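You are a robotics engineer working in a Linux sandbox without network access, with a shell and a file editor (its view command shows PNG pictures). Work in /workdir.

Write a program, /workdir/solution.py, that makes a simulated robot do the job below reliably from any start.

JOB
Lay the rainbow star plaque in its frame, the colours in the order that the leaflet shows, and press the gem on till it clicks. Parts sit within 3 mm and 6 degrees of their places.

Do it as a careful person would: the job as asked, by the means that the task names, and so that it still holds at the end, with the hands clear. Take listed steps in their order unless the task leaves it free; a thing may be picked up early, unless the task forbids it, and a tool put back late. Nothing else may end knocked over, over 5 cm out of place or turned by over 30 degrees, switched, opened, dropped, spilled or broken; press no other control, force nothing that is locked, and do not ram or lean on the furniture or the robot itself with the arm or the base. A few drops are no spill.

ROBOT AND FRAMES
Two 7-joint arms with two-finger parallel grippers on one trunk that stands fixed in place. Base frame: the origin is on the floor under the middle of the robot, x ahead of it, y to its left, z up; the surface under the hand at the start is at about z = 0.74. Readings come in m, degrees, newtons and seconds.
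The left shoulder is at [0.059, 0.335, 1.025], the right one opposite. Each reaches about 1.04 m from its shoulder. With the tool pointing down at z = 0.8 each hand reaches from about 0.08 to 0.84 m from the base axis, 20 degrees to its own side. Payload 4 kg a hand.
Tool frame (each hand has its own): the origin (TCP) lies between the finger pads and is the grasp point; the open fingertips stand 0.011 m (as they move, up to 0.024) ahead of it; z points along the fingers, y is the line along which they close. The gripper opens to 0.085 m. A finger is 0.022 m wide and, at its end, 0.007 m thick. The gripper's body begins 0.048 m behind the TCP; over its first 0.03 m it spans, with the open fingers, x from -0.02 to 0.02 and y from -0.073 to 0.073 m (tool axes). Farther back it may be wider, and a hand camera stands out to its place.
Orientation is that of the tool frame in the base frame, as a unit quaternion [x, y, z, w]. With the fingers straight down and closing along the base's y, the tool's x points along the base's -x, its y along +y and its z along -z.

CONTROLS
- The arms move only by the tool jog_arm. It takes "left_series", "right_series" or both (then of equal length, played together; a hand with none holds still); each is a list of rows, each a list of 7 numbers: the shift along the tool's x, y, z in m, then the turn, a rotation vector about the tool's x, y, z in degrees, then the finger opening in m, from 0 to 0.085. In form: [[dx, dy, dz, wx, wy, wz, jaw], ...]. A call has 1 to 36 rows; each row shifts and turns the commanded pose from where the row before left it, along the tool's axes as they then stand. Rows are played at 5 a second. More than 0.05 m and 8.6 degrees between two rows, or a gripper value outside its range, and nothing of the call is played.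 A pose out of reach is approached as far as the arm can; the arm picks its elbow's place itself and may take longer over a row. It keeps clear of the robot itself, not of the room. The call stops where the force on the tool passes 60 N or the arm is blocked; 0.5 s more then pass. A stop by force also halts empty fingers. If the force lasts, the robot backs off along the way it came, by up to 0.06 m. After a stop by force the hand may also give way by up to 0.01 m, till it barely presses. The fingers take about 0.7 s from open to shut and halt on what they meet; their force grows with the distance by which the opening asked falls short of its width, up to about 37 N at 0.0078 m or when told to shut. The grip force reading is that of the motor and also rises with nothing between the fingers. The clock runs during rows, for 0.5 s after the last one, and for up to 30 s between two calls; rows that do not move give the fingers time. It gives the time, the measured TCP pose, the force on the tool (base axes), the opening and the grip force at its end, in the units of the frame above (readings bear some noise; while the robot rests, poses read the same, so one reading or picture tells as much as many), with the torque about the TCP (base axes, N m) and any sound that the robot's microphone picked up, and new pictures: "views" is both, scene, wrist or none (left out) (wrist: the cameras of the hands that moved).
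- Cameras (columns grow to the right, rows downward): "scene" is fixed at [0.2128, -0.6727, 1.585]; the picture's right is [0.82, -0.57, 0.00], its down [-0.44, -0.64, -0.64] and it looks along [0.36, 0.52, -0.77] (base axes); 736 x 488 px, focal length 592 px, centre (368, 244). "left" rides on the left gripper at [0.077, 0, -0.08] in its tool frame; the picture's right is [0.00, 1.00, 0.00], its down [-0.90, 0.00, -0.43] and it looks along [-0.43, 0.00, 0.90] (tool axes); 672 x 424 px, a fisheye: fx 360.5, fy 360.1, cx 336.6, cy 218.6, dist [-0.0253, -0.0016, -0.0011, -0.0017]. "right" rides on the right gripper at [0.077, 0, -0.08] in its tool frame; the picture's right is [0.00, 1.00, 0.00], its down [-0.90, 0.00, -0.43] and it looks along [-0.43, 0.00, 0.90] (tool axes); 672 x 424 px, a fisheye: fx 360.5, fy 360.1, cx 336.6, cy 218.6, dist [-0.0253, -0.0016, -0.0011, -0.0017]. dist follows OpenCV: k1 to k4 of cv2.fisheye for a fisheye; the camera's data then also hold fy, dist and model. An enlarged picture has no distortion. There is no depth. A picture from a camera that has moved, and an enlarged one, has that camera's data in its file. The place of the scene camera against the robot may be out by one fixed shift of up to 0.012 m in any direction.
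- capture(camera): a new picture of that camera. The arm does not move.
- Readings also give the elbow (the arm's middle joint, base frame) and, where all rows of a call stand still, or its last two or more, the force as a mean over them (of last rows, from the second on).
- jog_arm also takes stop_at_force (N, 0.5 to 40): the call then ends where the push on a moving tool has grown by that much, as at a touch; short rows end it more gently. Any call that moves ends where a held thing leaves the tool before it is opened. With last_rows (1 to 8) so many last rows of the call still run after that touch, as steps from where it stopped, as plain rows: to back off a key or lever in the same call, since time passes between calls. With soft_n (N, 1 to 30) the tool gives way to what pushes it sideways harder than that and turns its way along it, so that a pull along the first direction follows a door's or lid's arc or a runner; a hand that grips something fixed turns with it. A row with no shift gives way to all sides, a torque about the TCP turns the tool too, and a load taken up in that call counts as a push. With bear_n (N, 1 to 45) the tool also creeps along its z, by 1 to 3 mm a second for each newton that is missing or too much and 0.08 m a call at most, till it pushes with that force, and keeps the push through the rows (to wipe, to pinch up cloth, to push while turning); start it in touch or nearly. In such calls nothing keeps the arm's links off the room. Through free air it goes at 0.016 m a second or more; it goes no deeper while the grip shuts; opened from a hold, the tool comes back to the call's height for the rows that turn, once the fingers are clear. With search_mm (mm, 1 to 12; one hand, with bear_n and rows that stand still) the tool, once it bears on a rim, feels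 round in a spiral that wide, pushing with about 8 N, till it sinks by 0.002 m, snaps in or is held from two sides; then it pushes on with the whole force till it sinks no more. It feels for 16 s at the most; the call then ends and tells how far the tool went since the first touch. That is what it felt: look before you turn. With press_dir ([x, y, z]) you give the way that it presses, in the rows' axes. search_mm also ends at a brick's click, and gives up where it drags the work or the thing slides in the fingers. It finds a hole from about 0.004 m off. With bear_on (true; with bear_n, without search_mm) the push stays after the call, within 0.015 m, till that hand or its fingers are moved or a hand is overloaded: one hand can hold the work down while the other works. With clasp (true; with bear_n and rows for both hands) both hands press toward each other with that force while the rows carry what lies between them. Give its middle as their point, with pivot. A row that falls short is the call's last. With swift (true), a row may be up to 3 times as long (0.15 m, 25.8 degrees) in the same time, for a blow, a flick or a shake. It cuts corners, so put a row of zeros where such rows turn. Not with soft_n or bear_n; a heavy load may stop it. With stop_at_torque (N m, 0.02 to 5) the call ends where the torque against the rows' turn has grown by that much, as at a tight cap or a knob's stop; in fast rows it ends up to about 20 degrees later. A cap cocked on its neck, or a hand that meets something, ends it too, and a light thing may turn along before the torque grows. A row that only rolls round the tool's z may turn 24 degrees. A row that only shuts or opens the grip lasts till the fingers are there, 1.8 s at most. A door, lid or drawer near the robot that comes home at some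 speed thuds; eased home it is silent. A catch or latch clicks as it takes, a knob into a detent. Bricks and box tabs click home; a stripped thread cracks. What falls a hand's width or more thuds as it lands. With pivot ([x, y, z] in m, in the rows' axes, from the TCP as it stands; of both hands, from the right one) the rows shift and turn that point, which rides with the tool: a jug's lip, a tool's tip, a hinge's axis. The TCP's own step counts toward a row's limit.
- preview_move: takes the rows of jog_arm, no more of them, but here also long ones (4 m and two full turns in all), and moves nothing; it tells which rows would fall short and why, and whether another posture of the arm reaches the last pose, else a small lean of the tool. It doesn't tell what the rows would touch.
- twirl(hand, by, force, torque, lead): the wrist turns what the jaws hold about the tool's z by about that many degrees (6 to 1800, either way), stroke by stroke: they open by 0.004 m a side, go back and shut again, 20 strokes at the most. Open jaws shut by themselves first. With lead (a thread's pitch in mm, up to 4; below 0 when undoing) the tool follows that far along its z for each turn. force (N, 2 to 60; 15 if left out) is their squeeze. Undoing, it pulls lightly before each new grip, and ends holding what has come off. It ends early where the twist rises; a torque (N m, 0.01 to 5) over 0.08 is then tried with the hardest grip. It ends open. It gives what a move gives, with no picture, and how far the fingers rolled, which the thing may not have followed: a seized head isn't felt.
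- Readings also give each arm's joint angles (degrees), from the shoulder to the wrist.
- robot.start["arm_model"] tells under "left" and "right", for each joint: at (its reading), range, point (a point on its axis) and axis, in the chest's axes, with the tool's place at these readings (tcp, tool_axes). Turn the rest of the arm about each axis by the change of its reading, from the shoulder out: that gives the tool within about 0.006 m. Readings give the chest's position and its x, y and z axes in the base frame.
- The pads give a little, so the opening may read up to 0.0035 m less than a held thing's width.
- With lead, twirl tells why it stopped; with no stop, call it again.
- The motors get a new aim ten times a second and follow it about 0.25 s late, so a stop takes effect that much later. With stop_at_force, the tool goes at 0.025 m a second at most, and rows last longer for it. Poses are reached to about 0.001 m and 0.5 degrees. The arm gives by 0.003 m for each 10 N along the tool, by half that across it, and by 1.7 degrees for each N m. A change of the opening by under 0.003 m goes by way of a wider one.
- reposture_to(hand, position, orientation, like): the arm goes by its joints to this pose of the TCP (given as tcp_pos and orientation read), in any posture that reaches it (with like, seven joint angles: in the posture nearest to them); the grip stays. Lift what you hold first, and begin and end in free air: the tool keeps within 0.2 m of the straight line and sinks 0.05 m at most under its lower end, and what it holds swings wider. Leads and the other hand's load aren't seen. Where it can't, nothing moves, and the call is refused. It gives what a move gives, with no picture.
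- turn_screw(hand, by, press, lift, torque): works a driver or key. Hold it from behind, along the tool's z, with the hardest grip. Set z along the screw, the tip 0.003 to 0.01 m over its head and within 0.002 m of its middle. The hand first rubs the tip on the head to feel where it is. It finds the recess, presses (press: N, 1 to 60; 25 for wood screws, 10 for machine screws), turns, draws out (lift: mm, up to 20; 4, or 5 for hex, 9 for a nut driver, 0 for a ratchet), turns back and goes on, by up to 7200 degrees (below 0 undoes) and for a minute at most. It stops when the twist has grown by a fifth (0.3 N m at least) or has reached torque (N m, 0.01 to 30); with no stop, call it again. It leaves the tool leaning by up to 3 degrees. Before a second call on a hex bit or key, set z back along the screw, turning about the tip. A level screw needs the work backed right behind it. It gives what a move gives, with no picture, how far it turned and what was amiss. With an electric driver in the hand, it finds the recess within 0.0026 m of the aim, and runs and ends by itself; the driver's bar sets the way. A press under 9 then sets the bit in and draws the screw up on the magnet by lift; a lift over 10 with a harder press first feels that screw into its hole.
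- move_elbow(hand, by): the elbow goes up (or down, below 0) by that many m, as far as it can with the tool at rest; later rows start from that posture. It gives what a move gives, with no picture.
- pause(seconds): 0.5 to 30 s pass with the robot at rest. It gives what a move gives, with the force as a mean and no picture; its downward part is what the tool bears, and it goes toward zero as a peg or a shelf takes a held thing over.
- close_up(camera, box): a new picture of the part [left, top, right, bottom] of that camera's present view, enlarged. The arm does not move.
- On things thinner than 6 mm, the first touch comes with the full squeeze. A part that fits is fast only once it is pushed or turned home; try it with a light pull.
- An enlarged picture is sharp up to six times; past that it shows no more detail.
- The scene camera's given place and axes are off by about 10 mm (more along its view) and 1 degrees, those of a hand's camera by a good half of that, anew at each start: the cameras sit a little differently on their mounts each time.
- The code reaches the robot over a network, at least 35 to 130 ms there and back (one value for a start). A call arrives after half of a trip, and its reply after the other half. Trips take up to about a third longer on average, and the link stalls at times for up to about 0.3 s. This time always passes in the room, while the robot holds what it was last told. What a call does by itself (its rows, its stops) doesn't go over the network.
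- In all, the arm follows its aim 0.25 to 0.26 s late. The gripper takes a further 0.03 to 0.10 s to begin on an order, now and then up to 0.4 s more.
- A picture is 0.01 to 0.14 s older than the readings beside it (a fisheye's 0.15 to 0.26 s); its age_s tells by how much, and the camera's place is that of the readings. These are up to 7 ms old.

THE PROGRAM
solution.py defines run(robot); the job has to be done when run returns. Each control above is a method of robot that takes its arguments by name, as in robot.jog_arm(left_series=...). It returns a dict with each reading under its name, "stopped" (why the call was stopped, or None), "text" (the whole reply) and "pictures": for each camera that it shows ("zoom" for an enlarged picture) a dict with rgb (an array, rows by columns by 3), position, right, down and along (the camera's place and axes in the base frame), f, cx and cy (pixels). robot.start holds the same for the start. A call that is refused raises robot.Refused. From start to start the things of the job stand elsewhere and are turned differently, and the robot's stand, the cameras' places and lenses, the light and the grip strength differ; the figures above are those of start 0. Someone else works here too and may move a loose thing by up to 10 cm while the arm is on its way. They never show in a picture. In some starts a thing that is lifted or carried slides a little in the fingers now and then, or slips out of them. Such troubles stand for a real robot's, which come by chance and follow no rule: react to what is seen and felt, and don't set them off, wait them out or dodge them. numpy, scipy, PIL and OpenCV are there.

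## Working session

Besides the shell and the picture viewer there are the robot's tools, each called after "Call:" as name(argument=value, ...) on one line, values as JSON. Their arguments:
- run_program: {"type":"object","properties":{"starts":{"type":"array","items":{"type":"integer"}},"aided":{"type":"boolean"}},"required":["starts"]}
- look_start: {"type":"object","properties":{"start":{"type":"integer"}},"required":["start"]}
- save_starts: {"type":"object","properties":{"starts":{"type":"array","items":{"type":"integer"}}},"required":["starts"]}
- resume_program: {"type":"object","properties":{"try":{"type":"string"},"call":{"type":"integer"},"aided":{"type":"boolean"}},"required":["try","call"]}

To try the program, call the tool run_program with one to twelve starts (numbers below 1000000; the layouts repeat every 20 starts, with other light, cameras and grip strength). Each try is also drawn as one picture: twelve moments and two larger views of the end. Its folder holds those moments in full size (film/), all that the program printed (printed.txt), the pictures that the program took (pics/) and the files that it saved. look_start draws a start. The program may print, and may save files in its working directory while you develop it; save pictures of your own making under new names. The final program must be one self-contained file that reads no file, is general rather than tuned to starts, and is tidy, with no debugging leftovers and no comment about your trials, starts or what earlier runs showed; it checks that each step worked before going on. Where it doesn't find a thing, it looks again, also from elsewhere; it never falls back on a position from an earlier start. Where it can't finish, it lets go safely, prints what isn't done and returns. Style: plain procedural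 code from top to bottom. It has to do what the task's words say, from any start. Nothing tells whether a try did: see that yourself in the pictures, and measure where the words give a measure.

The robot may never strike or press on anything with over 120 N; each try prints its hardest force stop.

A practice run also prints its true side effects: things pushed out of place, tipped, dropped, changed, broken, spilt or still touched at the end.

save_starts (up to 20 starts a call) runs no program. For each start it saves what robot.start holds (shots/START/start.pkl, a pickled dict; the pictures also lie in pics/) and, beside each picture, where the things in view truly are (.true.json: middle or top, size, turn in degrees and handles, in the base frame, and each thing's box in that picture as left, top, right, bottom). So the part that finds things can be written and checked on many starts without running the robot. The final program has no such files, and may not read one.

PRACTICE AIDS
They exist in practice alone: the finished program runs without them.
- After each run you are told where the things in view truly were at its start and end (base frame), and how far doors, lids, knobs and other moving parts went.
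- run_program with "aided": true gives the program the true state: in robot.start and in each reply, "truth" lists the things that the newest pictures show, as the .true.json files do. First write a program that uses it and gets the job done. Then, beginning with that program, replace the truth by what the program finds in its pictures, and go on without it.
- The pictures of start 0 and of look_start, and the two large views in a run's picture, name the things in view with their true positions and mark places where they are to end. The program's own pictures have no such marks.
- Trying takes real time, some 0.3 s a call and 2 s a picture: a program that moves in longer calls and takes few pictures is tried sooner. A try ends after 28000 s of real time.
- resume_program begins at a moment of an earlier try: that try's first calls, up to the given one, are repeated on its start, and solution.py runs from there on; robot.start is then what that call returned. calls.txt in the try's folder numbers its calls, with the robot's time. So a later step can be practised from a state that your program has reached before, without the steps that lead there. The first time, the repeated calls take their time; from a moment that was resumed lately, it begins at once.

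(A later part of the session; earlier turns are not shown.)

Call:
run_program(starts=[212,213,214,215,216,217,218,219,306,309,305,307])

```text
start 212: the program ran to its end; ended at 837 s after 249 calls; force stops 0; side effects: none; picture: runs/030_start212/film.png
truly, at the start (base frame, m): plaque frame middle [0.688, -0.02, 0.759], turned -96.0 degrees; low diamond tile middle [0.454, 0.29, 0.746], turned 82.0 degrees; tall diamond tile middle [0.477, 0.212, 0.75], turned -173.0 degrees; low diamond tile middle [0.706, 0.173, 0.746], turned -78.0 degrees; tall diamond tile middle [0.593, -0.24, 0.75], turned -63.0 degrees; low diamond tile middle [0.509, 0.039, 0.746], turned -8.0 degrees; tall diamond tile middle [0.715, 0.275, 0.75], turned -108.0 degrees; low diamond tile middle [0.543, -0.133, 0.746], turned -153.0 degrees; tall diamond tile middle [0.724, -0.19, 0.75], turned -118.0 degrees; low diamond tile middle [0.419, -0.249, 0.746], turned 88.0 degrees; tall diamond tile middle [0.575, 0.143, 0.75], turned -50.0 degrees; low diamond tile middle [0.925, -0.178, 0.746], turned -1.0 degrees; tall diamond tile middle [0.44, -0.137, 0.75], turned 0.0 degrees; centre gem middle [0.786, -0.192, 0.748], turned -99.0 degrees; faceted bead middle [0.559, 0.424, 0.76], turned -90.0 degrees; large bead middle [0.609, 0.424, 0.763], turned -90.0 degrees
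truly, at the end (base frame, m): plaque frame middle [0.683, -0.02, 0.759], turned -96.0 degrees; low diamond tile middle [0.634, 0.016, 0.756], turned 54.0 degrees; tall diamond tile middle [0.719, -0.023, 0.76], turned 174.0 degrees; low diamond tile middle [0.676, -0.08, 0.756], turned -6.0 degrees; tall diamond tile middle [0.698, -0.053, 0.76], turned -66.0 degrees; low diamond tile middle [0.732, -0.055, 0.756], turned -126.0 degrees; tall diamond tile middle [0.662, -0.048, 0.76], turned -126.0 degrees; low diamond tile middle [0.738, 0.005, 0.756], turned 113.0 degrees; tall diamond tile middle [0.647, -0.015, 0.76], turned 173.0 degrees; low diamond tile middle [0.628, -0.044, 0.756], turned 114.0 degrees; tall diamond tile middle [0.669, 0.013, 0.76], turned -67.0 degrees; low diamond tile middle [0.69, 0.041, 0.756], turned -6.0 degrees; tall diamond tile middle [0.704, 0.009, 0.76], turned 54.0 degrees; centre gem middle [0.683, -0.02, 0.779], turned -111.0 degrees; faceted bead middle [0.559, 0.424, 0.76], turned -90.0 degrees; thumb nut middle [0.534, -0.415, 0.745], turned -90.0 degrees
A step has to be begun again: the fingers didn't close on the part
Done: all twelve tiles lie in the frame and the gem has clicked on.

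start 213: the program ran to its end; ended at 691 s after 220 calls; force stops 0; side effects: none; picture: runs/030_start213/film.png
truly, at the start (base frame, m): plaque frame middle [0.608, 0.017, 0.759], turned -80.0 degrees; low diamond tile middle [0.462, 0.185, 0.746], turned -53.0 degrees; tall diamond tile middle [0.355, 0.153, 0.75], turned -103.0 degrees; low diamond tile middle [0.564, 0.173, 0.746], turned -8.0 degrees; tall diamond tile middle [0.481, -0.149, 0.75], turned -109.0 degrees; low diamond tile middle [0.47, 0.276, 0.746], turned -113.0 degrees; tall diamond tile middle [0.677, 0.184, 0.75], turned 72.0 degrees; low diamond tile middle [0.585, -0.172, 0.746], turned -41.0 degrees; tall diamond tile middle [0.564, -0.274, 0.75], turned -61.0 degrees; low diamond tile middle [0.402, -0.033, 0.746], turned 4.0 degrees; tall diamond tile middle [0.796, 0.224, 0.75], turned -115.0 degrees; low diamond tile middle [0.387, -0.295, 0.746], turned 77.0 degrees; tall diamond tile middle [0.369, -0.142, 0.75], turned -72.0 degrees; centre gem middle [0.396, 0.059, 0.748], turned -63.0 degrees; faceted bead middle [0.509, 0.424, 0.76], turned -90.0 degrees; letter k block middle [0.584, -0.355, 0.753], turned -90.0 degrees
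truly, at the end (base frame, m): plaque frame middle [0.605, 0.01, 0.759], turned -80.0 degrees; low diamond tile middle [0.616, -0.05, 0.756], turned 10.0 degrees; tall diamond tile middle [0.641, 0.016, 0.76], turned -170.0 degrees; low diamond tile middle [0.651, 0.049, 0.756], turned -50.0 degrees; tall diamond tile middle [0.628, -0.018, 0.76], turned -50.0 degrees; low diamond tile middle [0.559, -0.029, 0.756], turned -50.0 degrees; tall diamond tile middle [0.593, -0.024, 0.76], turned 70.0 degrees; low diamond tile middle [0.662, -0.011, 0.756], turned -110.0 degrees; tall diamond tile middle [0.57, 0.003, 0.76], turned 10.0 degrees; low diamond tile middle [0.548, 0.03, 0.756], turned 70.0 degrees; tall diamond tile middle [0.582, 0.037, 0.76], turned 130.0 degrees; low diamond tile middle [0.595, 0.069, 0.756], turned -170.0 degrees; tall diamond tile middle [0.617, 0.043, 0.76], turned -110.0 degrees; centre gem middle [0.605, 0.01, 0.779], turned -57.0 degrees; faceted bead middle [0.509, 0.424, 0.76], turned -90.0 degrees; thumb nut middle [0.484, -0.415, 0.745], turned -90.0 degrees
A step has to be begun again: the right hand didn't get there: stopped in row 9 (right hand): the held thing left the tool; the commanded pose is now the measured one
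Done: all twelve tiles lie in the frame and the gem has clicked on.

start 214: the program ran to its end; ended at 748 s after 249 calls; force stops 0; side effects: none; picture: runs/030_start214/film.png
truly, at the start (base frame, m): plaque frame middle [0.68, -0.105, 0.759], turned -91.0 degrees; low diamond tile middle [0.538, 0.003, 0.746], turned 20.0 degrees; tall diamond tile middle [0.409, -0.111, 0.75], turned -161.0 degrees; low diamond tile middle [0.447, 0.091, 0.746], turned -24.0 degrees; tall diamond tile middle [0.583, -0.346, 0.75], turned -91.0 degrees; low diamond tile middle [0.691, 0.107, 0.746], turned -78.0 degrees; tall diamond tile middle [0.61, 0.142, 0.75], turned 70.0 degrees; low diamond tile middle [0.684, -0.351, 0.746], turned -99.0 degrees; tall diamond tile middle [0.429, -0.297, 0.75], turned 70.0 degrees; low diamond tile middle [0.658, -0.258, 0.746], turned 27.0 degrees; tall diamond tile middle [0.629, 0.236, 0.75], turned 33.0 degrees; low diamond tile middle [0.899, -0.302, 0.746], turned 57.0 degrees; tall diamond tile middle [0.548, -0.118, 0.75], turned -56.0 degrees; centre gem middle [0.778, -0.273, 0.748], turned -91.0 degrees; faceted bead middle [0.559, 0.324, 0.76], turned -90.0 degrees; large bead middle [0.609, 0.324, 0.763], turned -90.0 degrees
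truly, at the end (base frame, m): plaque frame middle [0.677, -0.107, 0.759], turned -91.0 degrees; low diamond tile middle [0.729, -0.138, 0.756], turned -121.0 degrees; tall diamond tile middle [0.713, -0.108, 0.76], turned 179.0 degrees; low diamond tile middle [0.625, -0.076, 0.756], turned -121.0 degrees; tall diamond tile middle [0.694, -0.139, 0.76], turned -61.0 degrees; low diamond tile middle [0.676, -0.168, 0.756], turned 179.0 degrees; tall diamond tile middle [0.658, -0.138, 0.76], turned 59.0 degrees; low diamond tile middle [0.624, -0.136, 0.756], turned -61.0 degrees; tall diamond tile middle [0.641, -0.106, 0.76], turned -1.0 degrees; low diamond tile middle [0.73, -0.078, 0.756], turned 119.0 degrees; tall diamond tile middle [0.659, -0.075, 0.76], turned 119.0 degrees; low diamond tile middle [0.678, -0.047, 0.756], turned -1.0 degrees; tall diamond tile middle [0.694, -0.077, 0.76], turned -121.0 degrees; centre gem middle [0.677, -0.107, 0.779], turned -97.0 degrees; round bead middle [0.559, 0.376, 0.76], turned -90.0 degrees; faceted bead middle [0.559, 0.324, 0.76], turned -90.0 degrees
A step has to be begun again: the fingers didn't close on the part
A step has to be begun again: the left hand didn't get there: stopped in row 6 (left hand): the held thing left the tool; the commanded pose is now the measured one
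Done: all twelve tiles lie in the frame and the gem has clicked on.

start 215: the program ran to its end; ended at 614 s after 204 calls; force stops 0; side effects: none; picture: runs/030_start215/film.png
truly, at the start (base frame, m): plaque frame middle [0.602, 0.09, 0.759], turned 96.0 degrees; low diamond tile middle [0.68, 0.249, 0.746], turned -89.0 degrees; tall diamond tile middle [0.594, 0.257, 0.75], turned 159.0 degrees; low diamond tile middle [0.508, 0.344, 0.746], turned 44.0 degrees; tall diamond tile middle [0.526, -0.176, 0.75], turned -164.0 degrees; low diamond tile middle [0.453, 0.077, 0.746], turned 92.0 degrees; tall diamond tile middle [0.492, 0.25, 0.75], turned 137.0 degrees; low diamond tile middle [0.744, -0.246, 0.746], turned -9.0 degrees; tall diamond tile middle [0.582, -0.082, 0.75], turned -99.0 degrees; low diamond tile middle [0.507, -0.058, 0.746], turned -172.0 degrees; tall diamond tile middle [0.835, 0.32, 0.75], turned 110.0 degrees; low diamond tile middle [0.643, -0.237, 0.746], turned 160.0 degrees; tall diamond tile middle [0.352, 0.115, 0.75], turned -35.0 degrees; centre gem middle [0.364, -0.106, 0.748], turned -145.0 degrees; faceted bead middle [0.509, 0.474, 0.76], turned -90.0 degrees; large bead middle [0.559, 0.474, 0.763], turned -90.0 degrees
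truly, at the end (base frame, m): plaque frame middle [0.601, 0.089, 0.759], turned 96.0 degrees; low diamond tile middle [0.608, 0.029, 0.756], turned -174.0 degrees; tall diamond tile middle [0.636, 0.093, 0.76], turned -174.0 degrees; low diamond tile middle [0.553, 0.053, 0.756], turned -54.0 degrees; tall diamond tile middle [0.622, 0.06, 0.76], turned -54.0 degrees; low diamond tile middle [0.65, 0.125, 0.756], turned 126.0 degrees; tall diamond tile middle [0.587, 0.056, 0.76], turned 66.0 degrees; low diamond tile middle [0.595, 0.149, 0.756], turned 6.0 degrees; tall diamond tile middle [0.565, 0.084, 0.76], turned -174.0 degrees; low diamond tile middle [0.657, 0.064, 0.756], turned -114.0 degrees; tall diamond tile middle [0.58, 0.118, 0.76], turned 126.0 degrees; low diamond tile middle [0.546, 0.113, 0.756], turned -114.0 degrees; tall diamond tile middle [0.616, 0.121, 0.76], turned 66.0 degrees; centre gem middle [0.601, 0.089, 0.779], turned -142.0 degrees; thumb nut middle [0.484, -0.365, 0.745], turned -90.0 degrees; faceted bead middle [0.509, 0.474, 0.76], turned -90.0 degrees
Done: all twelve tiles lie in the frame and the gem has clicked on.

start 216: the program ran to its end; ended at 722 s after 231 calls; force stops 0; side effects: none; picture: runs/030_start216/film.png
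truly, at the start (base frame, m): plaque frame middle [0.606, -0.059, 0.759], turned -90.0 degrees; low diamond tile middle [0.514, 0.084, 0.746], turned -35.0 degrees; tall diamond tile middle [0.609, 0.253, 0.75], turned 176.0 degrees; low diamond tile middle [0.4, 0.078, 0.746], turned 100.0 degrees; tall diamond tile middle [0.732, -0.389, 0.75], turned -79.0 degrees; low diamond tile middle [0.554, 0.183, 0.746], turned -10.0 degrees; tall diamond tile middle [0.47, 0.183, 0.75], turned 64.0 degrees; low diamond tile middle [0.446, -0.156, 0.746], turned -108.0 degrees; tall diamond tile middle [0.649, -0.249, 0.75], turned -110.0 degrees; low diamond tile middle [0.48, -0.249, 0.746], turned -108.0 degrees; tall diamond tile middle [0.669, 0.164, 0.75], turned 23.0 degrees; low diamond tile middle [0.559, -0.322, 0.746], turned 92.0 degrees; tall diamond tile middle [0.336, -0.271, 0.75], turned 41.0 degrees; centre gem middle [0.556, -0.246, 0.748], turned 77.0 degrees; letter k block middle [0.584, -0.455, 0.753], turned -90.0 degrees; faceted bead middle [0.509, 0.324, 0.76], turned -90.0 degrees
truly, at the end (base frame, m): plaque frame middle [0.607, -0.056, 0.759], turned -89.0 degrees; low diamond tile middle [0.659, -0.025, 0.756], turned -59.0 degrees; tall diamond tile middle [0.644, -0.056, 0.76], turned -179.0 degrees; low diamond tile middle [0.555, -0.027, 0.756], turned 61.0 degrees; tall diamond tile middle [0.626, -0.087, 0.76], turned -59.0 degrees; low diamond tile middle [0.556, -0.087, 0.756], turned -59.0 degrees; tall diamond tile middle [0.59, -0.088, 0.76], turned -120.0 degrees; low diamond tile middle [0.66, -0.086, 0.756], turned -119.0 degrees; tall diamond tile middle [0.572, -0.057, 0.76], turned -179.0 degrees; low diamond tile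 middle [0.608, -0.117, 0.756], turned -179.0 degrees; tall diamond tile middle [0.589, -0.025, 0.76], turned 121.0 degrees; low diamond tile middle [0.606, 0.004, 0.756], turned -179.0 degrees; tall diamond tile middle [0.625, -0.025, 0.76], turned 61.0 degrees; centre gem middle [0.607, -0.056, 0.779], turned 82.0 degrees; round bead middle [0.509, 0.376, 0.76], turned -90.0 degrees; faceted bead middle [0.509, 0.324, 0.76], turned -90.0 degrees
A step has to be begun again: the right hand didn't get there: stopped in row 14 (right hand): the held thing left the tool; the commanded pose is now the measured one
A step has to be begun again: the fingers didn't close on the part
A step has to be begun again: the right hand didn't get there: stopped in row 11 (right hand): the held thing left the tool; the commanded pose is now the measured one
Done: all twelve tiles lie in the frame and the gem has clicked on.

start 217: the program ran to its end; ended at 651 s after 222 calls; force stops 0; side effects: none; picture: runs/030_start217/film.png
truly, at the start (base frame, m): plaque frame middle [0.664, 0.02, 0.759], turned -90.0 degrees; low diamond tile middle [0.728, 0.181, 0.746], turned 165.0 degrees; tall diamond tile middle [0.569, 0.221, 0.75], turned -87.0 degrees; low diamond tile middle [0.432, 0.219, 0.746], turned 26.0 degrees; tall diamond tile middle [0.751, -0.189, 0.75], turned -90.0 degrees; low diamond tile middle [0.389, 0.017, 0.746], turned 134.0 degrees; tall diamond tile middle [0.567, 0.306, 0.75], turned -33.0 degrees; low diamond tile middle [0.512, -0.07, 0.746], turned -136.0 degrees; tall diamond tile middle [0.775, -0.329, 0.75], turned -76.0 degrees; low diamond tile middle [0.678, -0.247, 0.746], turned 168.0 degrees; tall diamond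 tile middle [0.789, 0.263, 0.75], turned -106.0 degrees; low diamond tile middle [0.428, -0.201, 0.746], turned -96.0 degrees; tall diamond tile middle [0.525, 0.014, 0.75], turned -170.0 degrees; centre gem middle [0.588, -0.128, 0.748], turned -141.0 degrees; faceted bead middle [0.559, 0.424, 0.76], turned -90.0 degrees; letter k block middle [0.634, -0.355, 0.753], turned -90.0 degrees
truly, at the end (base frame, m): plaque frame middle [0.668, 0.017, 0.759], turned -90.0 degrees; low diamond tile middle [0.72, -0.013, 0.756], turned -120.0 degrees; tall diamond tile middle [0.703, 0.017, 0.76], turned 0.0 degrees; low diamond tile middle [0.615, 0.047, 0.756], turned 60.0 degrees; tall diamond tile middle [0.686, -0.014, 0.76], turned -60.0 degrees; low diamond tile middle [0.668, -0.043, 0.756], turned -180.0 degrees; tall diamond tile middle [0.649, -0.014, 0.76], turned -120.0 degrees; low diamond tile middle [0.72, 0.048, 0.756], turned 120.0 degrees; tall diamond tile middle [0.632, 0.017, 0.76], turned 0.0 degrees; low diamond tile middle [0.615, -0.013, 0.756], turned 120.0 degrees; tall diamond tile middle [0.649, 0.048, 0.76], turned -60.0 degrees; low diamond tile middle [0.667, 0.078, 0.756], turned 0.0 degrees; tall diamond tile middle [0.685, 0.048, 0.76], turned -120.0 degrees; centre gem middle [0.668, 0.017, 0.779], turned -137.0 degrees; faceted bead middle [0.559, 0.424, 0.76], turned -90.0 degrees; thumb nut middle [0.534, -0.415, 0.745], turned -90.0 degrees
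A step has to be begun again: the right hand didn't get there: stopped in row 8 (right hand): the held thing left the tool; the commanded pose is now the measured one
A step has to be begun again: the left hand didn't get there: stopped in row 10 (left hand): the held thing left the tool; the commanded pose is now the measured one
Done: all twelve tiles lie in the frame and the gem has clicked on.

start 218: the program ran to its end; ended at 714 s after 241 calls; force stops 0; side effects: none; picture: runs/030_start218/film.png
truly, at the start (base frame, m): plaque frame middle [0.608, 0.082, 0.759], turned -95.0 degrees; low diamond tile middle [0.546, 0.27, 0.746], turned -142.0 degrees; tall diamond tile middle [0.631, 0.248, 0.75], turned -114.0 degrees; low diamond tile middle [0.417, 0.243, 0.746], turned -144.0 degrees; tall diamond tile middle [0.495, -0.079, 0.75], turned -102.0 degrees; low diamond tile middle [0.534, 0.38, 0.746], turned -39.0 degrees; tall diamond tile middle [0.409, 0.158, 0.75], turned 14.0 degrees; low diamond tile middle [0.588, -0.116, 0.746], turned -43.0 degrees; tall diamond tile middle [0.513, -0.23, 0.75], turned -17.0 degrees; low diamond tile middle [0.811, -0.201, 0.746], turned -88.0 degrees; tall diamond tile middle [0.632, 0.341, 0.75], turned -73.0 degrees; low diamond tile middle [0.695, -0.141, 0.746], turned 6.0 degrees; tall diamond tile middle [0.381, 0.076, 0.75], turned 147.0 degrees; centre gem middle [0.456, 0.06, 0.748], turned -105.0 degrees; letter k block middle [0.584, -0.305, 0.753], turned -90.0 degrees; thumb nut middle [0.484, -0.365, 0.745], turned -90.0 degrees
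truly, at the end (base frame, m): plaque frame middle [0.606, 0.085, 0.759], turned -96.0 degrees; low diamond tile middle [0.661, 0.11, 0.756], turned 114.0 degrees; tall diamond tile middle [0.642, 0.082, 0.76], turned 174.0 degrees; low diamond tile middle [0.551, 0.06, 0.756], turned 114.0 degrees; tall diamond tile middle [0.62, 0.053, 0.76], turned -66.0 degrees; low diamond tile middle [0.556, 0.12, 0.756], turned -126.0 degrees; tall diamond tile middle [0.585, 0.056, 0.76], turned 54.0 degrees; low diamond tile middle [0.654, 0.05, 0.756], turned 54.0 degrees; tall diamond tile middle [0.57, 0.088, 0.76], turned -6.0 degrees; low diamond tile middle [0.611, 0.145, 0.756], turned -6.0 degrees; tall diamond tile middle [0.591, 0.118, 0.76], turned -66.0 degrees; low diamond tile middle [0.6, 0.025, 0.756], turned -6.0 degrees; tall diamond tile middle [0.627, 0.114, 0.76], turned -126.0 degrees; centre gem middle [0.606, 0.085, 0.779], turned -129.0 degrees; thumb nut middle [0.484, -0.365, 0.745], turned -90.0 degrees; letter a block middle [0.554, -0.37, 0.753], turned -93.0 degrees
A step has to be begun again: the part left the fingers
A step has to be begun again: the left hand didn't get there: stopped in row 7 (left hand): the held thing left the tool; the commanded pose is now the measured one
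Done: all twelve tiles lie in the frame and the gem has clicked on.

start 219: the program ran to its end; ended at 606 s after 204 calls; force stops 0; side effects: none; picture: runs/030_start219/film.png
truly, at the start (base frame, m): plaque frame middle [0.649, 0.068, 0.759], turned -87.0 degrees; low diamond tile middle [0.391, 0.252, 0.746], turned -51.0 degrees; tall diamond tile middle [0.583, 0.236, 0.75], turned 83.0 degrees; low diamond tile middle [0.432, 0.155, 0.746], turned 158.0 degrees; tall diamond tile middle [0.485, 0.061, 0.75], turned -34.0 degrees; low diamond tile middle [0.776, 0.394, 0.746], turned 112.0 degrees; tall diamond tile middle [0.515, 0.318, 0.75], turned 78.0 degrees; low diamond tile middle [0.415, -0.173, 0.746], turned -144.0 degrees; tall diamond tile middle [0.668, -0.252, 0.75], turned 174.0 degrees; low diamond tile middle [0.564, -0.134, 0.746], turned -43.0 degrees; tall diamond tile middle [0.679, 0.267, 0.75], turned -8.0 degrees; low diamond tile middle [0.486, -0.245, 0.746], turned -6.0 degrees; tall diamond tile middle [0.815, -0.247, 0.75], turned -177.0 degrees; centre gem middle [0.39, 0.083, 0.748], turned -113.0 degrees; letter k block middle [0.584, -0.305, 0.753], turned -90.0 degrees; thumb nut middle [0.484, -0.365, 0.745], turned -90.0 degrees
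truly, at the end (base frame, m): plaque frame middle [0.652, 0.064, 0.759], turned -87.0 degrees; low diamond tile middle [0.655, 0.004, 0.756], turned 3.0 degrees; tall diamond tile middle [0.688, 0.066, 0.76], turned 3.0 degrees; low diamond tile middle [0.706, 0.037, 0.756], turned -117.0 degrees; tall diamond tile middle [0.671, 0.035, 0.76], turned -57.0 degrees; low diamond tile middle [0.648, 0.124, 0.756], turned 3.0 degrees; tall diamond tile middle [0.636, 0.032, 0.76], turned 63.0 degrees; low diamond tile middle [0.598, 0.091, 0.756], turned -117.0 degrees; tall diamond tile middle [0.617, 0.062, 0.76], turned -177.0 degrees; low diamond tile middle [0.702, 0.098, 0.756], turned -57.0 degrees; tall diamond tile middle [0.632, 0.094, 0.76], turned -57.0 degrees; low diamond tile middle [0.601, 0.031, 0.756], turned -57.0 degrees; tall diamond tile middle [0.667, 0.096, 0.76], turned -117.0 degrees; centre gem middle [0.652, 0.064, 0.779], turned -113.0 degrees; thumb nut middle [0.484, -0.365, 0.745], turned -90.0 degrees; faceted bead middle [0.509, 0.474, 0.76], turned -90.0 degrees
Done: all twelve tiles lie in the frame and the gem has clicked on.

start 306: the program ran to its end; ended at 615 s after 212 calls; force stops 0; side effects: none; picture: runs/030_start306/film.png
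truly, at the start (base frame, m): plaque frame middle [0.614, -0.03, 0.759], turned -90.0 degrees; low diamond tile middle [0.505, 0.109, 0.746], turned -18.0 degrees; tall diamond tile middle [0.364, 0.149, 0.75], turned -107.0 degrees; low diamond tile middle [0.734, 0.292, 0.746], turned 81.0 degrees; tall diamond tile middle [0.53, -0.178, 0.75], turned -116.0 degrees; low diamond tile middle [0.468, 0.274, 0.746], turned 90.0 degrees; tall diamond tile middle [0.643, 0.131, 0.75], turned 89.0 degrees; low diamond tile middle [0.491, -0.041, 0.746], turned 79.0 degrees; tall diamond tile middle [0.787, -0.311, 0.75], turned -130.0 degrees; low diamond tile middle [0.379, -0.156, 0.746], turned 74.0 degrees; tall diamond tile middle [0.654, 0.243, 0.75], turned -68.0 degrees; low diamond tile middle [0.644, -0.313, 0.746], turned 26.0 degrees; tall diamond tile middle [0.525, -0.366, 0.75], turned -75.0 degrees; centre gem middle [0.401, -0.063, 0.748], turned 68.0 degrees; faceted bead middle [0.509, 0.374, 0.76], turned -90.0 degrees; large bead middle [0.559, 0.374, 0.763], turned -90.0 degrees
truly, at the end (base frame, m): plaque frame middle [0.628, -0.09, 0.759], turned -87.0 degrees; low diamond tile middle [0.682, -0.118, 0.756], turned -117.0 degrees; tall diamond tile middle [0.664, -0.089, 0.76], turned -178.0 degrees; low diamond tile middle [0.625, -0.03, 0.756], turned 3.0 degrees; tall diamond tile middle [0.647, -0.12, 0.76], turned -57.0 degrees; low diamond tile middle [0.574, -0.063, 0.756], turned 63.0 degrees; tall diamond tile middle [0.612, -0.122, 0.76], turned 63.0 degrees; low diamond tile middle [0.679, -0.058, 0.756], turned 123.0 degrees; tall diamond tile middle [0.592, -0.092, 0.76], turned 3.0 degrees; low diamond tile middle [0.577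, -0.123, 0.756], turned 123.0 degrees; tall diamond tile middle [0.608, -0.06, 0.76], turned -57.0 degrees; low diamond tile middle [0.631, -0.151, 0.756], turned 3.0 degrees; tall diamond tile middle [0.643, -0.059, 0.76], turned -117.0 degrees; centre gem middle [0.628, -0.09, 0.779], turned 68.0 degrees; faceted bead middle [0.509, 0.374, 0.76], turned -90.0 degrees; round bead middle [0.509, 0.426, 0.76], turned -90.0 degrees
A step has to be begun again: the frame isn't where it was
Done: all twelve tiles lie in the frame and the gem has clicked on.

start 309: the program ran to its end; ended at 605 s after 204 calls; force stops 0; side effects: none; picture: runs/030_start309/film.png
truly, at the start (base frame, m): plaque frame middle [0.715, 0.05, 0.759], turned -67.0 degrees; low diamond tile middle [0.488, 0.145, 0.746], turned 172.0 degrees; tall diamond tile middle [0.618, 0.257, 0.75], turned -119.0 degrees; low diamond tile middle [0.718, 0.24, 0.746], turned -113.0 degrees; tall diamond tile middle [0.494, -0.008, 0.75], turned -40.0 degrees; low diamond tile middle [0.491, 0.214, 0.746], turned -4.0 degrees; tall diamond tile middle [0.887, 0.27, 0.75], turned 22.0 degrees; low diamond tile middle [0.521, -0.186, 0.746], turned -177.0 degrees; tall diamond tile middle [0.432, -0.118, 0.75], turned 169.0 degrees; low diamond tile middle [0.673, -0.204, 0.746], turned 10.0 degrees; tall diamond tile middle [0.804, 0.341, 0.75], turned -5.0 degrees; low diamond tile middle [0.505, -0.279, 0.746], turned 114.0 degrees; tall diamond tile middle [0.714, -0.111, 0.75], turned -10.0 degrees; centre gem middle [0.52, 0.065, 0.748], turned 20.0 degrees; letter k block middle [0.684, -0.355, 0.753], turned -90.0 degrees; thumb nut middle [0.584, -0.415, 0.745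], turned -90.0 degrees
truly, at the end (base frame, m): plaque frame middle [0.691, 0.046, 0.759], turned -67.0 degrees; low diamond tile middle [0.751, 0.039, 0.756], turned -97.0 degrees; tall diamond tile middle [0.724, 0.06, 0.76], turned -156.0 degrees; low diamond tile middle [0.727, 0.094, 0.756], turned 144.0 degrees; tall diamond tile middle [0.72, 0.024, 0.76], turned -37.0 degrees; low diamond tile middle [0.655, -0.003, 0.756], turned -37.0 degrees; tall diamond tile middle [0.687, 0.01, 0.76], turned 84.0 degrees; low diamond tile middle [0.631, 0.052, 0.756], turned 83.0 degrees; tall diamond tile middle [0.658, 0.031, 0.76], turned -157.0 degrees; low diamond tile middle [0.715, -0.01, 0.756], turned 23.0 degrees; tall diamond tile middle [0.662, 0.066, 0.76], turned -37.0 degrees; low diamond tile middle [0.667, 0.101, 0.756], turned -157.0 degrees; tall diamond tile middle [0.695, 0.081, 0.76], turned 83.0 degrees; centre gem middle [0.691, 0.046, 0.779], turned 36.0 degrees; thumb nut middle [0.584, -0.415, 0.745], turned -90.0 degrees; faceted bead middle [0.609, 0.424, 0.76], turned -90.0 degrees
Done: all twelve tiles lie in the frame and the gem has clicked on.

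start 305: the program ran to its end; ended at 606 s after 201 calls; force stops 0; side effects: none; picture: runs/030_start305/film.png
truly, at the start (base frame, m): plaque frame middle [0.664, -0.08, 0.759], turned -90.0 degrees; low diamond tile middle [0.524, -0.043, 0.746], turned 101.0 degrees; tall diamond tile middle [0.712, 0.081, 0.75], turned 98.0 degrees; low diamond tile middle [0.516, 0.096, 0.746], turned -137.0 degrees; tall diamond tile middle [0.428, -0.019, 0.75], turned 19.0 degrees; low diamond tile middle [0.395, 0.109, 0.746], turned 154.0 degrees; tall diamond tile middle [0.626, 0.219, 0.75], turned -103.0 degrees; low diamond tile middle [0.606, -0.323, 0.746], turned 168.0 degrees; tall diamond tile middle [0.779, -0.345, 0.75], turned -93.0 degrees; low diamond tile middle [0.616, 0.071, 0.746], turned 164.0 degrees; tall diamond tile middle [0.711, 0.197, 0.75], turned -3.0 degrees; low diamond tile middle [0.695, -0.243, 0.746], turned 14.0 degrees; tall diamond tile middle [0.521, -0.26, 0.75], turned 170.0 degrees; centre gem middle [0.511, -0.134, 0.748], turned -140.0 degrees; letter k block middle [0.634, -0.455, 0.753], turned -90.0 degrees; faceted bead middle [0.559, 0.324, 0.76], turned -90.0 degrees
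truly, at the end (base frame, m): plaque frame middle [0.665, -0.08, 0.759], turned -90.0 degrees; low diamond tile middle [0.717, -0.05, 0.756], turned 120.0 degrees; tall diamond tile middle [0.701, -0.08, 0.76], turned -180.0 degrees; low diamond tile middle [0.613, -0.111, 0.756], turned 120.0 degrees; tall diamond tile middle [0.683, -0.111, 0.76], turned -60.0 degrees; low diamond tile middle [0.665, -0.02, 0.756], turned 180.0 degrees; tall diamond tile middle [0.647, -0.112, 0.76], turned -120.0 degrees; low diamond tile middle [0.613, -0.05, 0.756], turned -120.0 degrees; tall diamond tile middle [0.629, -0.08, 0.76], turned 0.0 degrees; low diamond tile middle [0.718, -0.11, 0.756], turned 60.0 degrees; tall diamond tile middle [0.647, -0.049, 0.76], turned -60.0 degrees; low diamond tile middle [0.666, -0.141, 0.756], turned 0.0 degrees; tall diamond tile middle [0.683, -0.049, 0.76], turned 60.0 degrees; centre gem middle [0.665, -0.08, 0.779], turned -140.0 degrees; round bead middle [0.559, 0.376, 0.76], turned -90.0 degrees; faceted bead middle [0.559, 0.324, 0.76], turned -90.0 degrees
Done: all twelve tiles lie in the frame and the gem has clicked on.

start 307: the program ran to its end; ended at 566 s after 192 calls; force stops 0; side effects: none; picture: runs/030_start307/film.png
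truly, at the start (base frame, m): plaque frame middle [0.664, -0.13, 0.759], turned -90.0 degrees; low diamond tile middle [0.61, 0.025, 0.746], turned -93.0 degrees; tall diamond tile middle [0.36, -0.064, 0.75], turned -127.0 degrees; low diamond tile middle [0.742, 0.01, 0.746], turned -169.0 degrees; tall diamond tile middle [0.607, -0.351, 0.75], turned 80.0 degrees; low diamond tile middle [0.545, 0.128, 0.746], turned 145.0 degrees; tall diamond tile middle [0.706, 0.093, 0.75], turned -65.0 degrees; low diamond tile middle [0.456, -0.166, 0.746], turned -60.0 degrees; tall diamond tile middle [0.516, -0.403, 0.75], turned 164.0 degrees; low diamond tile middle [0.704, -0.296, 0.746], turned 161.0 degrees; tall diamond tile middle [0.804, 0.196, 0.75], turned 136.0 degrees; low diamond tile middle [0.783, -0.381, 0.746], turned 29.0 degrees; tall diamond tile middle [0.532, -0.251, 0.75], turned -96.0 degrees; centre gem middle [0.547, -0.114, 0.748], turned 109.0 degrees; letter k block middle [0.634, -0.505, 0.753], turned -90.0 degrees; thumb nut middle [0.534, -0.565, 0.745], turned -90.0 degrees
truly, at the end (base frame, m): plaque frame middle [0.661, -0.125, 0.759], turned -90.0 degrees; low diamond tile middle [0.714, -0.155, 0.756], turned -120.0 degrees; tall diamond tile middle [0.697, -0.125, 0.76], turned -180.0 degrees; low diamond tile middle [0.713, -0.095, 0.756], turned 120.0 degrees; tall diamond tile middle [0.679, -0.156, 0.76], turned 120.0 degrees; low diamond tile middle [0.608, -0.095, 0.756], turned 60.0 degrees; tall diamond tile middle [0.643, -0.156, 0.76], turned -120.0 degrees; low diamond tile middle [0.609, -0.156, 0.756], turned -60.0 degrees; tall diamond tile middle [0.625, -0.125, 0.76], turned -180.0 degrees; low diamond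 tile middle [0.661, -0.186, 0.756], turned -180.0 degrees; tall diamond tile middle [0.643, -0.094, 0.76], turned 120.0 degrees; low diamond tile middle [0.661, -0.065, 0.756], turned 0.0 degrees; tall diamond tile middle [0.679, -0.095, 0.76], turned -119.0 degrees; centre gem middle [0.661, -0.125, 0.779], turned 110.0 degrees; round bead middle [0.559, 0.326, 0.76], turned -90.0 degrees; faceted bead middle [0.559, 0.274, 0.76], turned -90.0 degrees
Done: all twelve tiles lie in the frame and the gem has clicked on.
```

```bash
cd /workdir && cat > /tmp/meas.py <<'E'
import numpy as np
D={
212:((683,-20,-96),[(634,16,54),(676,-80,-6),(732,-55,-126),(738,5,113),(628,-44,114),(690,41,-6)],[(719,-23,174),(698,-53,-66),(662,-48,-126),(647,-15,173),(669,13,-67),(704,9,54)]),
213:((605,10,-80),[(616,-50,10),(651,49,-50),(559,-29,-50),(662,-11,-110),(548,30,70),(595,69,-170)],[(641,16,-170),(628,-18,-50),(593,-24,70),(570,3,10),(582,37,130),(617,43,-110)]),
214:((677,-107,-91),[(729,-138,-121),(625,-76,-121),(676,-168,179),(624,-136,-61),(730,-78,119),(678,-47,-1)],[(713,-108,179),(694,-139,-61),(658,-138,59),(641,-106,-1),(659,-75,119),(694,-77,-121)]),
215:((601,89,96),[(608,29,-174),(553,53,-54),(650,125,126),(595,149,6),(657,64,-114),(546,113,-114)],[(636,93,-174),(622,60,-54),(587,56,66),(565,84,-174),(580,118,126),(616,121,66)]),
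216:((607,-56,-89),[(659,-25,-59),(555,-27,61),(556,-87,-59),(660,-86,-119),(608,-117,-179),(606,4,-179)],[(644,-56,-179),(626,-87,-59),(590,-88,-120),(572,-57,-179),(589,-25,121),(625,-25,61)]),
217:((668,17,-90),[(720,-13,-120),(615,47,60),(668,-43,-180),(720,48,120),(615,-13,120),(667,78,0)],[(703,17,0),(686,-14,-60),(649,-14,-120),(632,17,0),(649,48,-60),(685,48,-120)]),
218:((606,85,-96),[(661,110,114),(551,60,114),(556,120,-126),(654,50,54),(611,145,-6),(600,25,-6)],[(642,82,174),(620,53,-66),(585,56,54),(570,88,-6),(591,118,-66),(627,114,-126)]),
219:((652,64,-87),[(655,4,3),(706,37,-117),(648,124,3),(598,91,-117),(702,98,-57),(601,31,-57)],[(688,66,3),(671,35,-57),(636,32,63),(617,62,-177),(632,94,-57),(667,96,-117)]),
306:((628,-90,-87),[(682,-118,-117),(625,-30,3),(574,-63,63),(679,-58,123),(577,-123,123),(631,-151,3)],[(664,-89,-178),(647,-120,-57),(612,-122,63),(592,-92,3),(608,-60,-57),(643,-59,-117)]),
309:((691,46,-67),[(751,39,-97),(727,94,144),(655,-3,-37),(631,52,83),(715,-10,23),(667,101,-157)],[(724,60,-156),(720,24,-37),(687,10,84),(658,31,-157),(662,66,-37),(695,81,83)]),
305:((665,-80,-90),[(717,-50,120),(613,-111,120),(665,-20,180),(613,-50,-120),(718,-110,60),(666,-141,0)],[(701,-80,-180),(683,-111,-60),(647,-112,-120),(629,-80,0),(647,-49,-60),(683,-49,60)]),
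307:((661,-125,-90),[(714,-155,-120),(713,-95,120),(608,-95,60),(609,-156,-60),(661,-186,-180),(661,-65,0)],[(697,-125,-180),(679,-156,120),(643,-156,-120),(625,-125,-180),(643,-94,120),(679,-95,-119)])}
w=lambda a,p:(a+p/2)%p-p/2
for k,(f,W,T) in D.items():
    out=[]
    for P,r,a0,tw in((W,60,0,90),(T,34.64,30,0)):
        e=[];ea=[]
        for x,y,t in P:
            b=np.degrees(np.arctan2(y-f[1],x-f[0])); s=b-w(b-f[2]-a0,60)
            e.append(np.hypot(x-f[0]-r*np.cos(np.radians(s)),y-f[1]-r*np.sin(np.radians(s)))); ea.append(abs(w(t-s-tw,180)))
        out.append(f"{max(e):.1f} mm {max(ea):.0f} deg")
    print(k,'white',out[0],'| star',out[1])
E
python3 /tmp/meas.py
python3 - <<'E'
import glob
from PIL import Image, ImageDraw
ds=[212,213,214,215,216,217,218,219,306,309,305,307]
W,H=448,283
im=Image.new("RGB",(W*3,H*4))
for i,d in enumerate(ds):
    f=sorted(glob.glob(f'/workdir/runs/030_start{d}/pics/*.png'))[-1]
    p=Image.open(f).convert("RGB").resize((W,H)); ImageDraw.Draw(p).text((4,4),f"{d} {f[-13:]}",fill=(255,255,0))
    im.paste(p,((i%3)*W,(i//3)*H))
im.save('/tmp/ends.png')
E
cmp solution.py runs/030_start212/solution.py && echo same
```

```text
212 white 1.5 mm 1 deg | star 2.1 mm 1 deg
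213 white 1.1 mm 0 deg | star 1.9 mm 0 deg
214 white 1.0 mm 0 deg | star 2.1 mm 0 deg
215 white 1.3 mm 0 deg | star 2.1 mm 0 deg
216 white 1.1 mm 0 deg | star 2.4 mm 1 deg
217 white 1.4 mm 0 deg | star 2.0 mm 0 deg
218 white 1.5 mm 0 deg | star 1.7 mm 0 deg
219 white 1.4 mm 0 deg | star 1.5 mm 0 deg
306 white 1.1 mm 0 deg | star 1.6 mm 1 deg
309 white 1.4 mm 1 deg | star 1.8 mm 1 deg
305 white 1.4 mm 0 deg | star 2.1 mm 0 deg
307 white 1.0 mm 0 deg | star 1.4 mm 1 deg
same
```

View /tmp/ends.png

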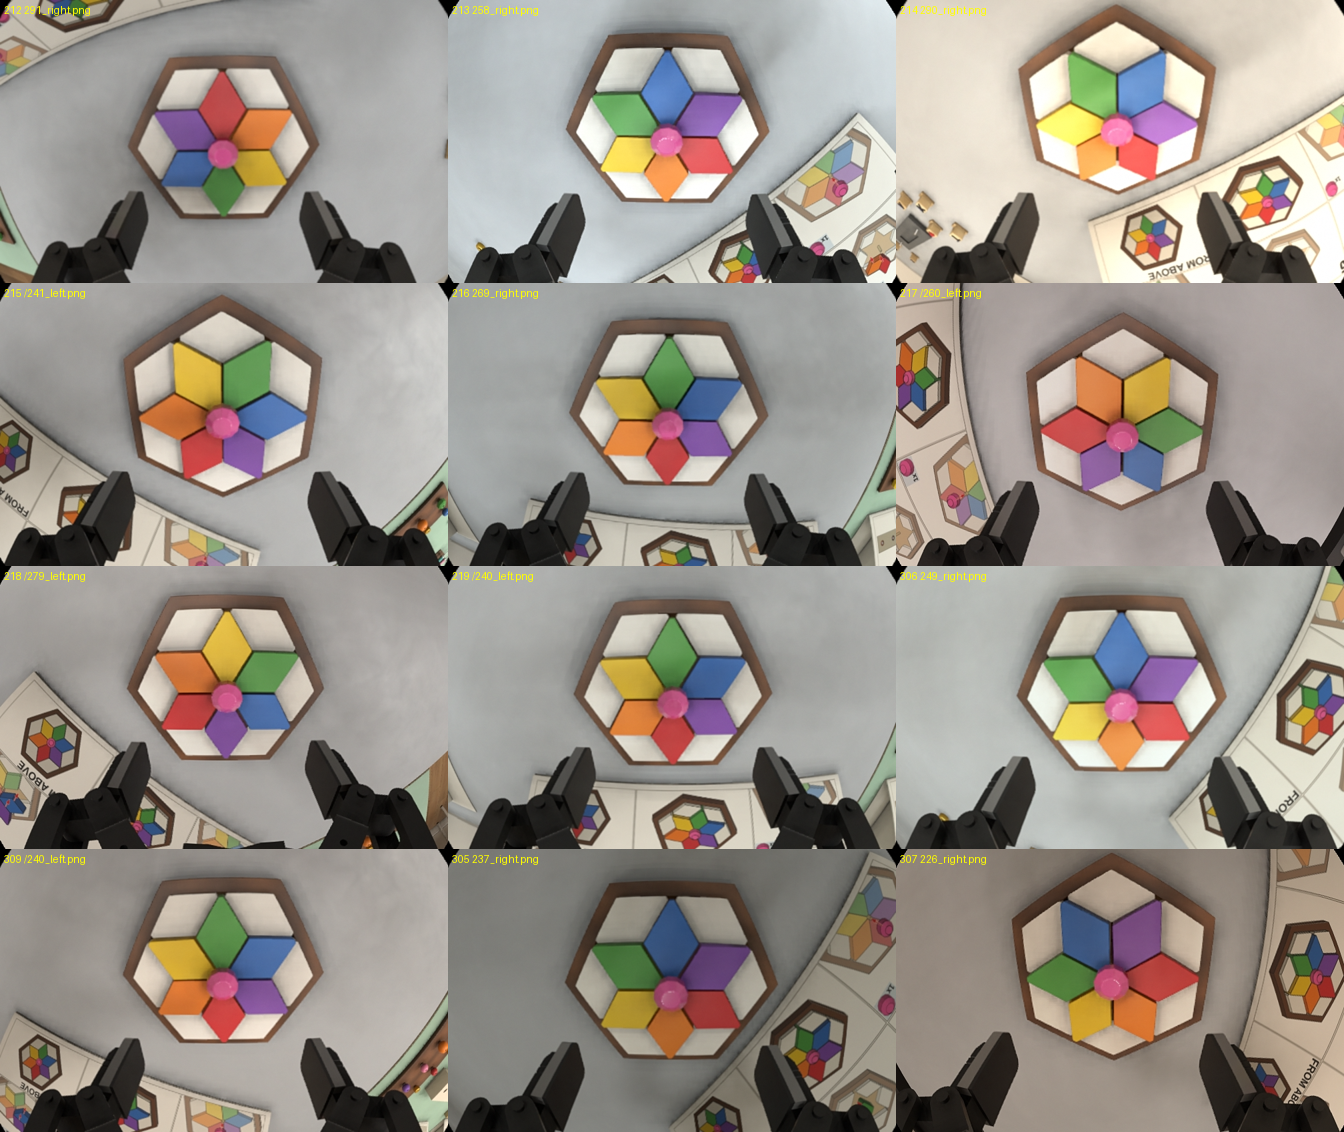

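View /workdir/runs/030_start306/film.png

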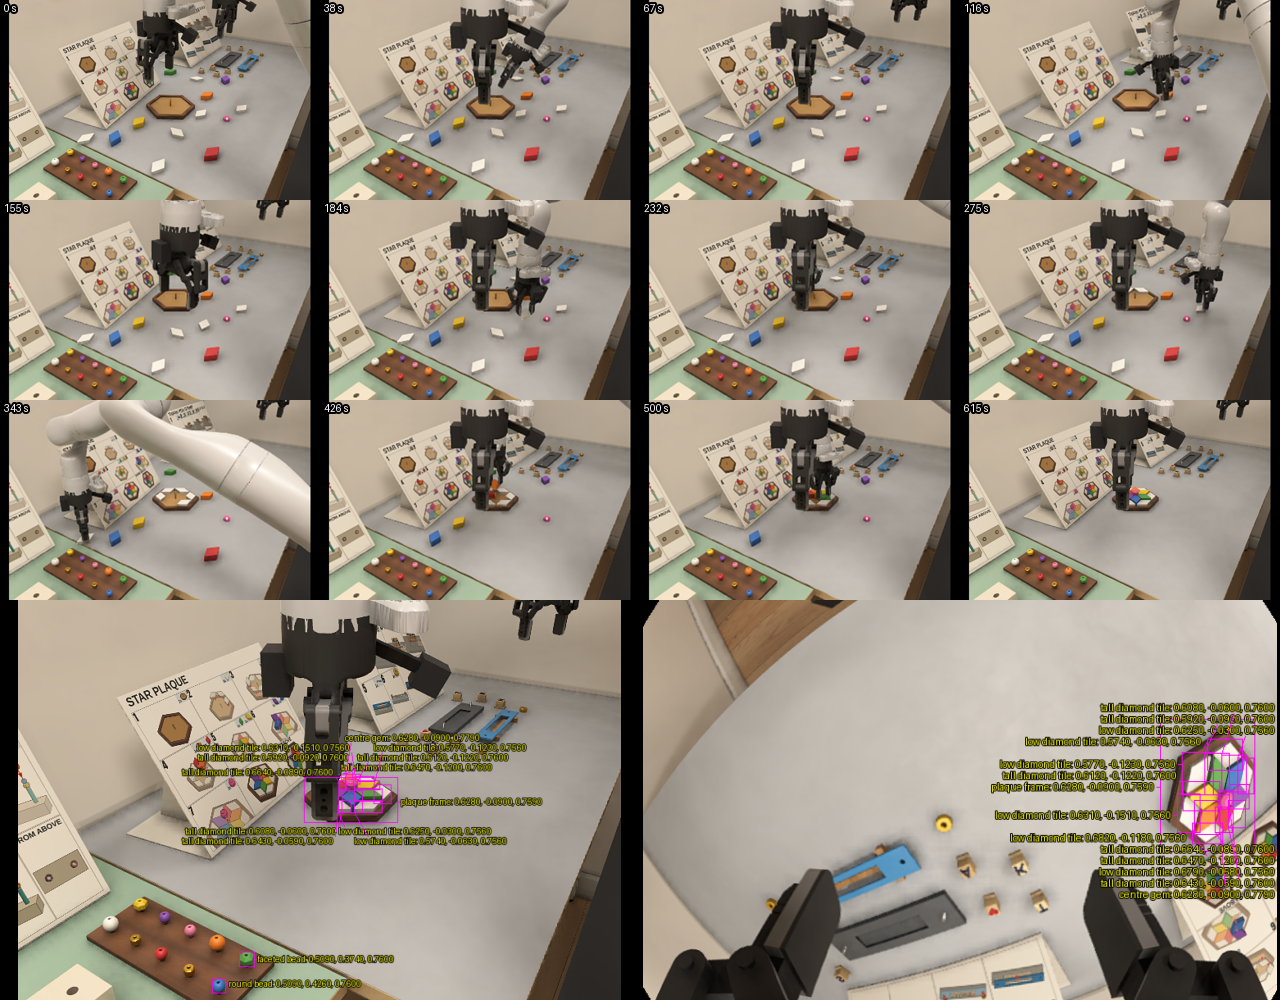

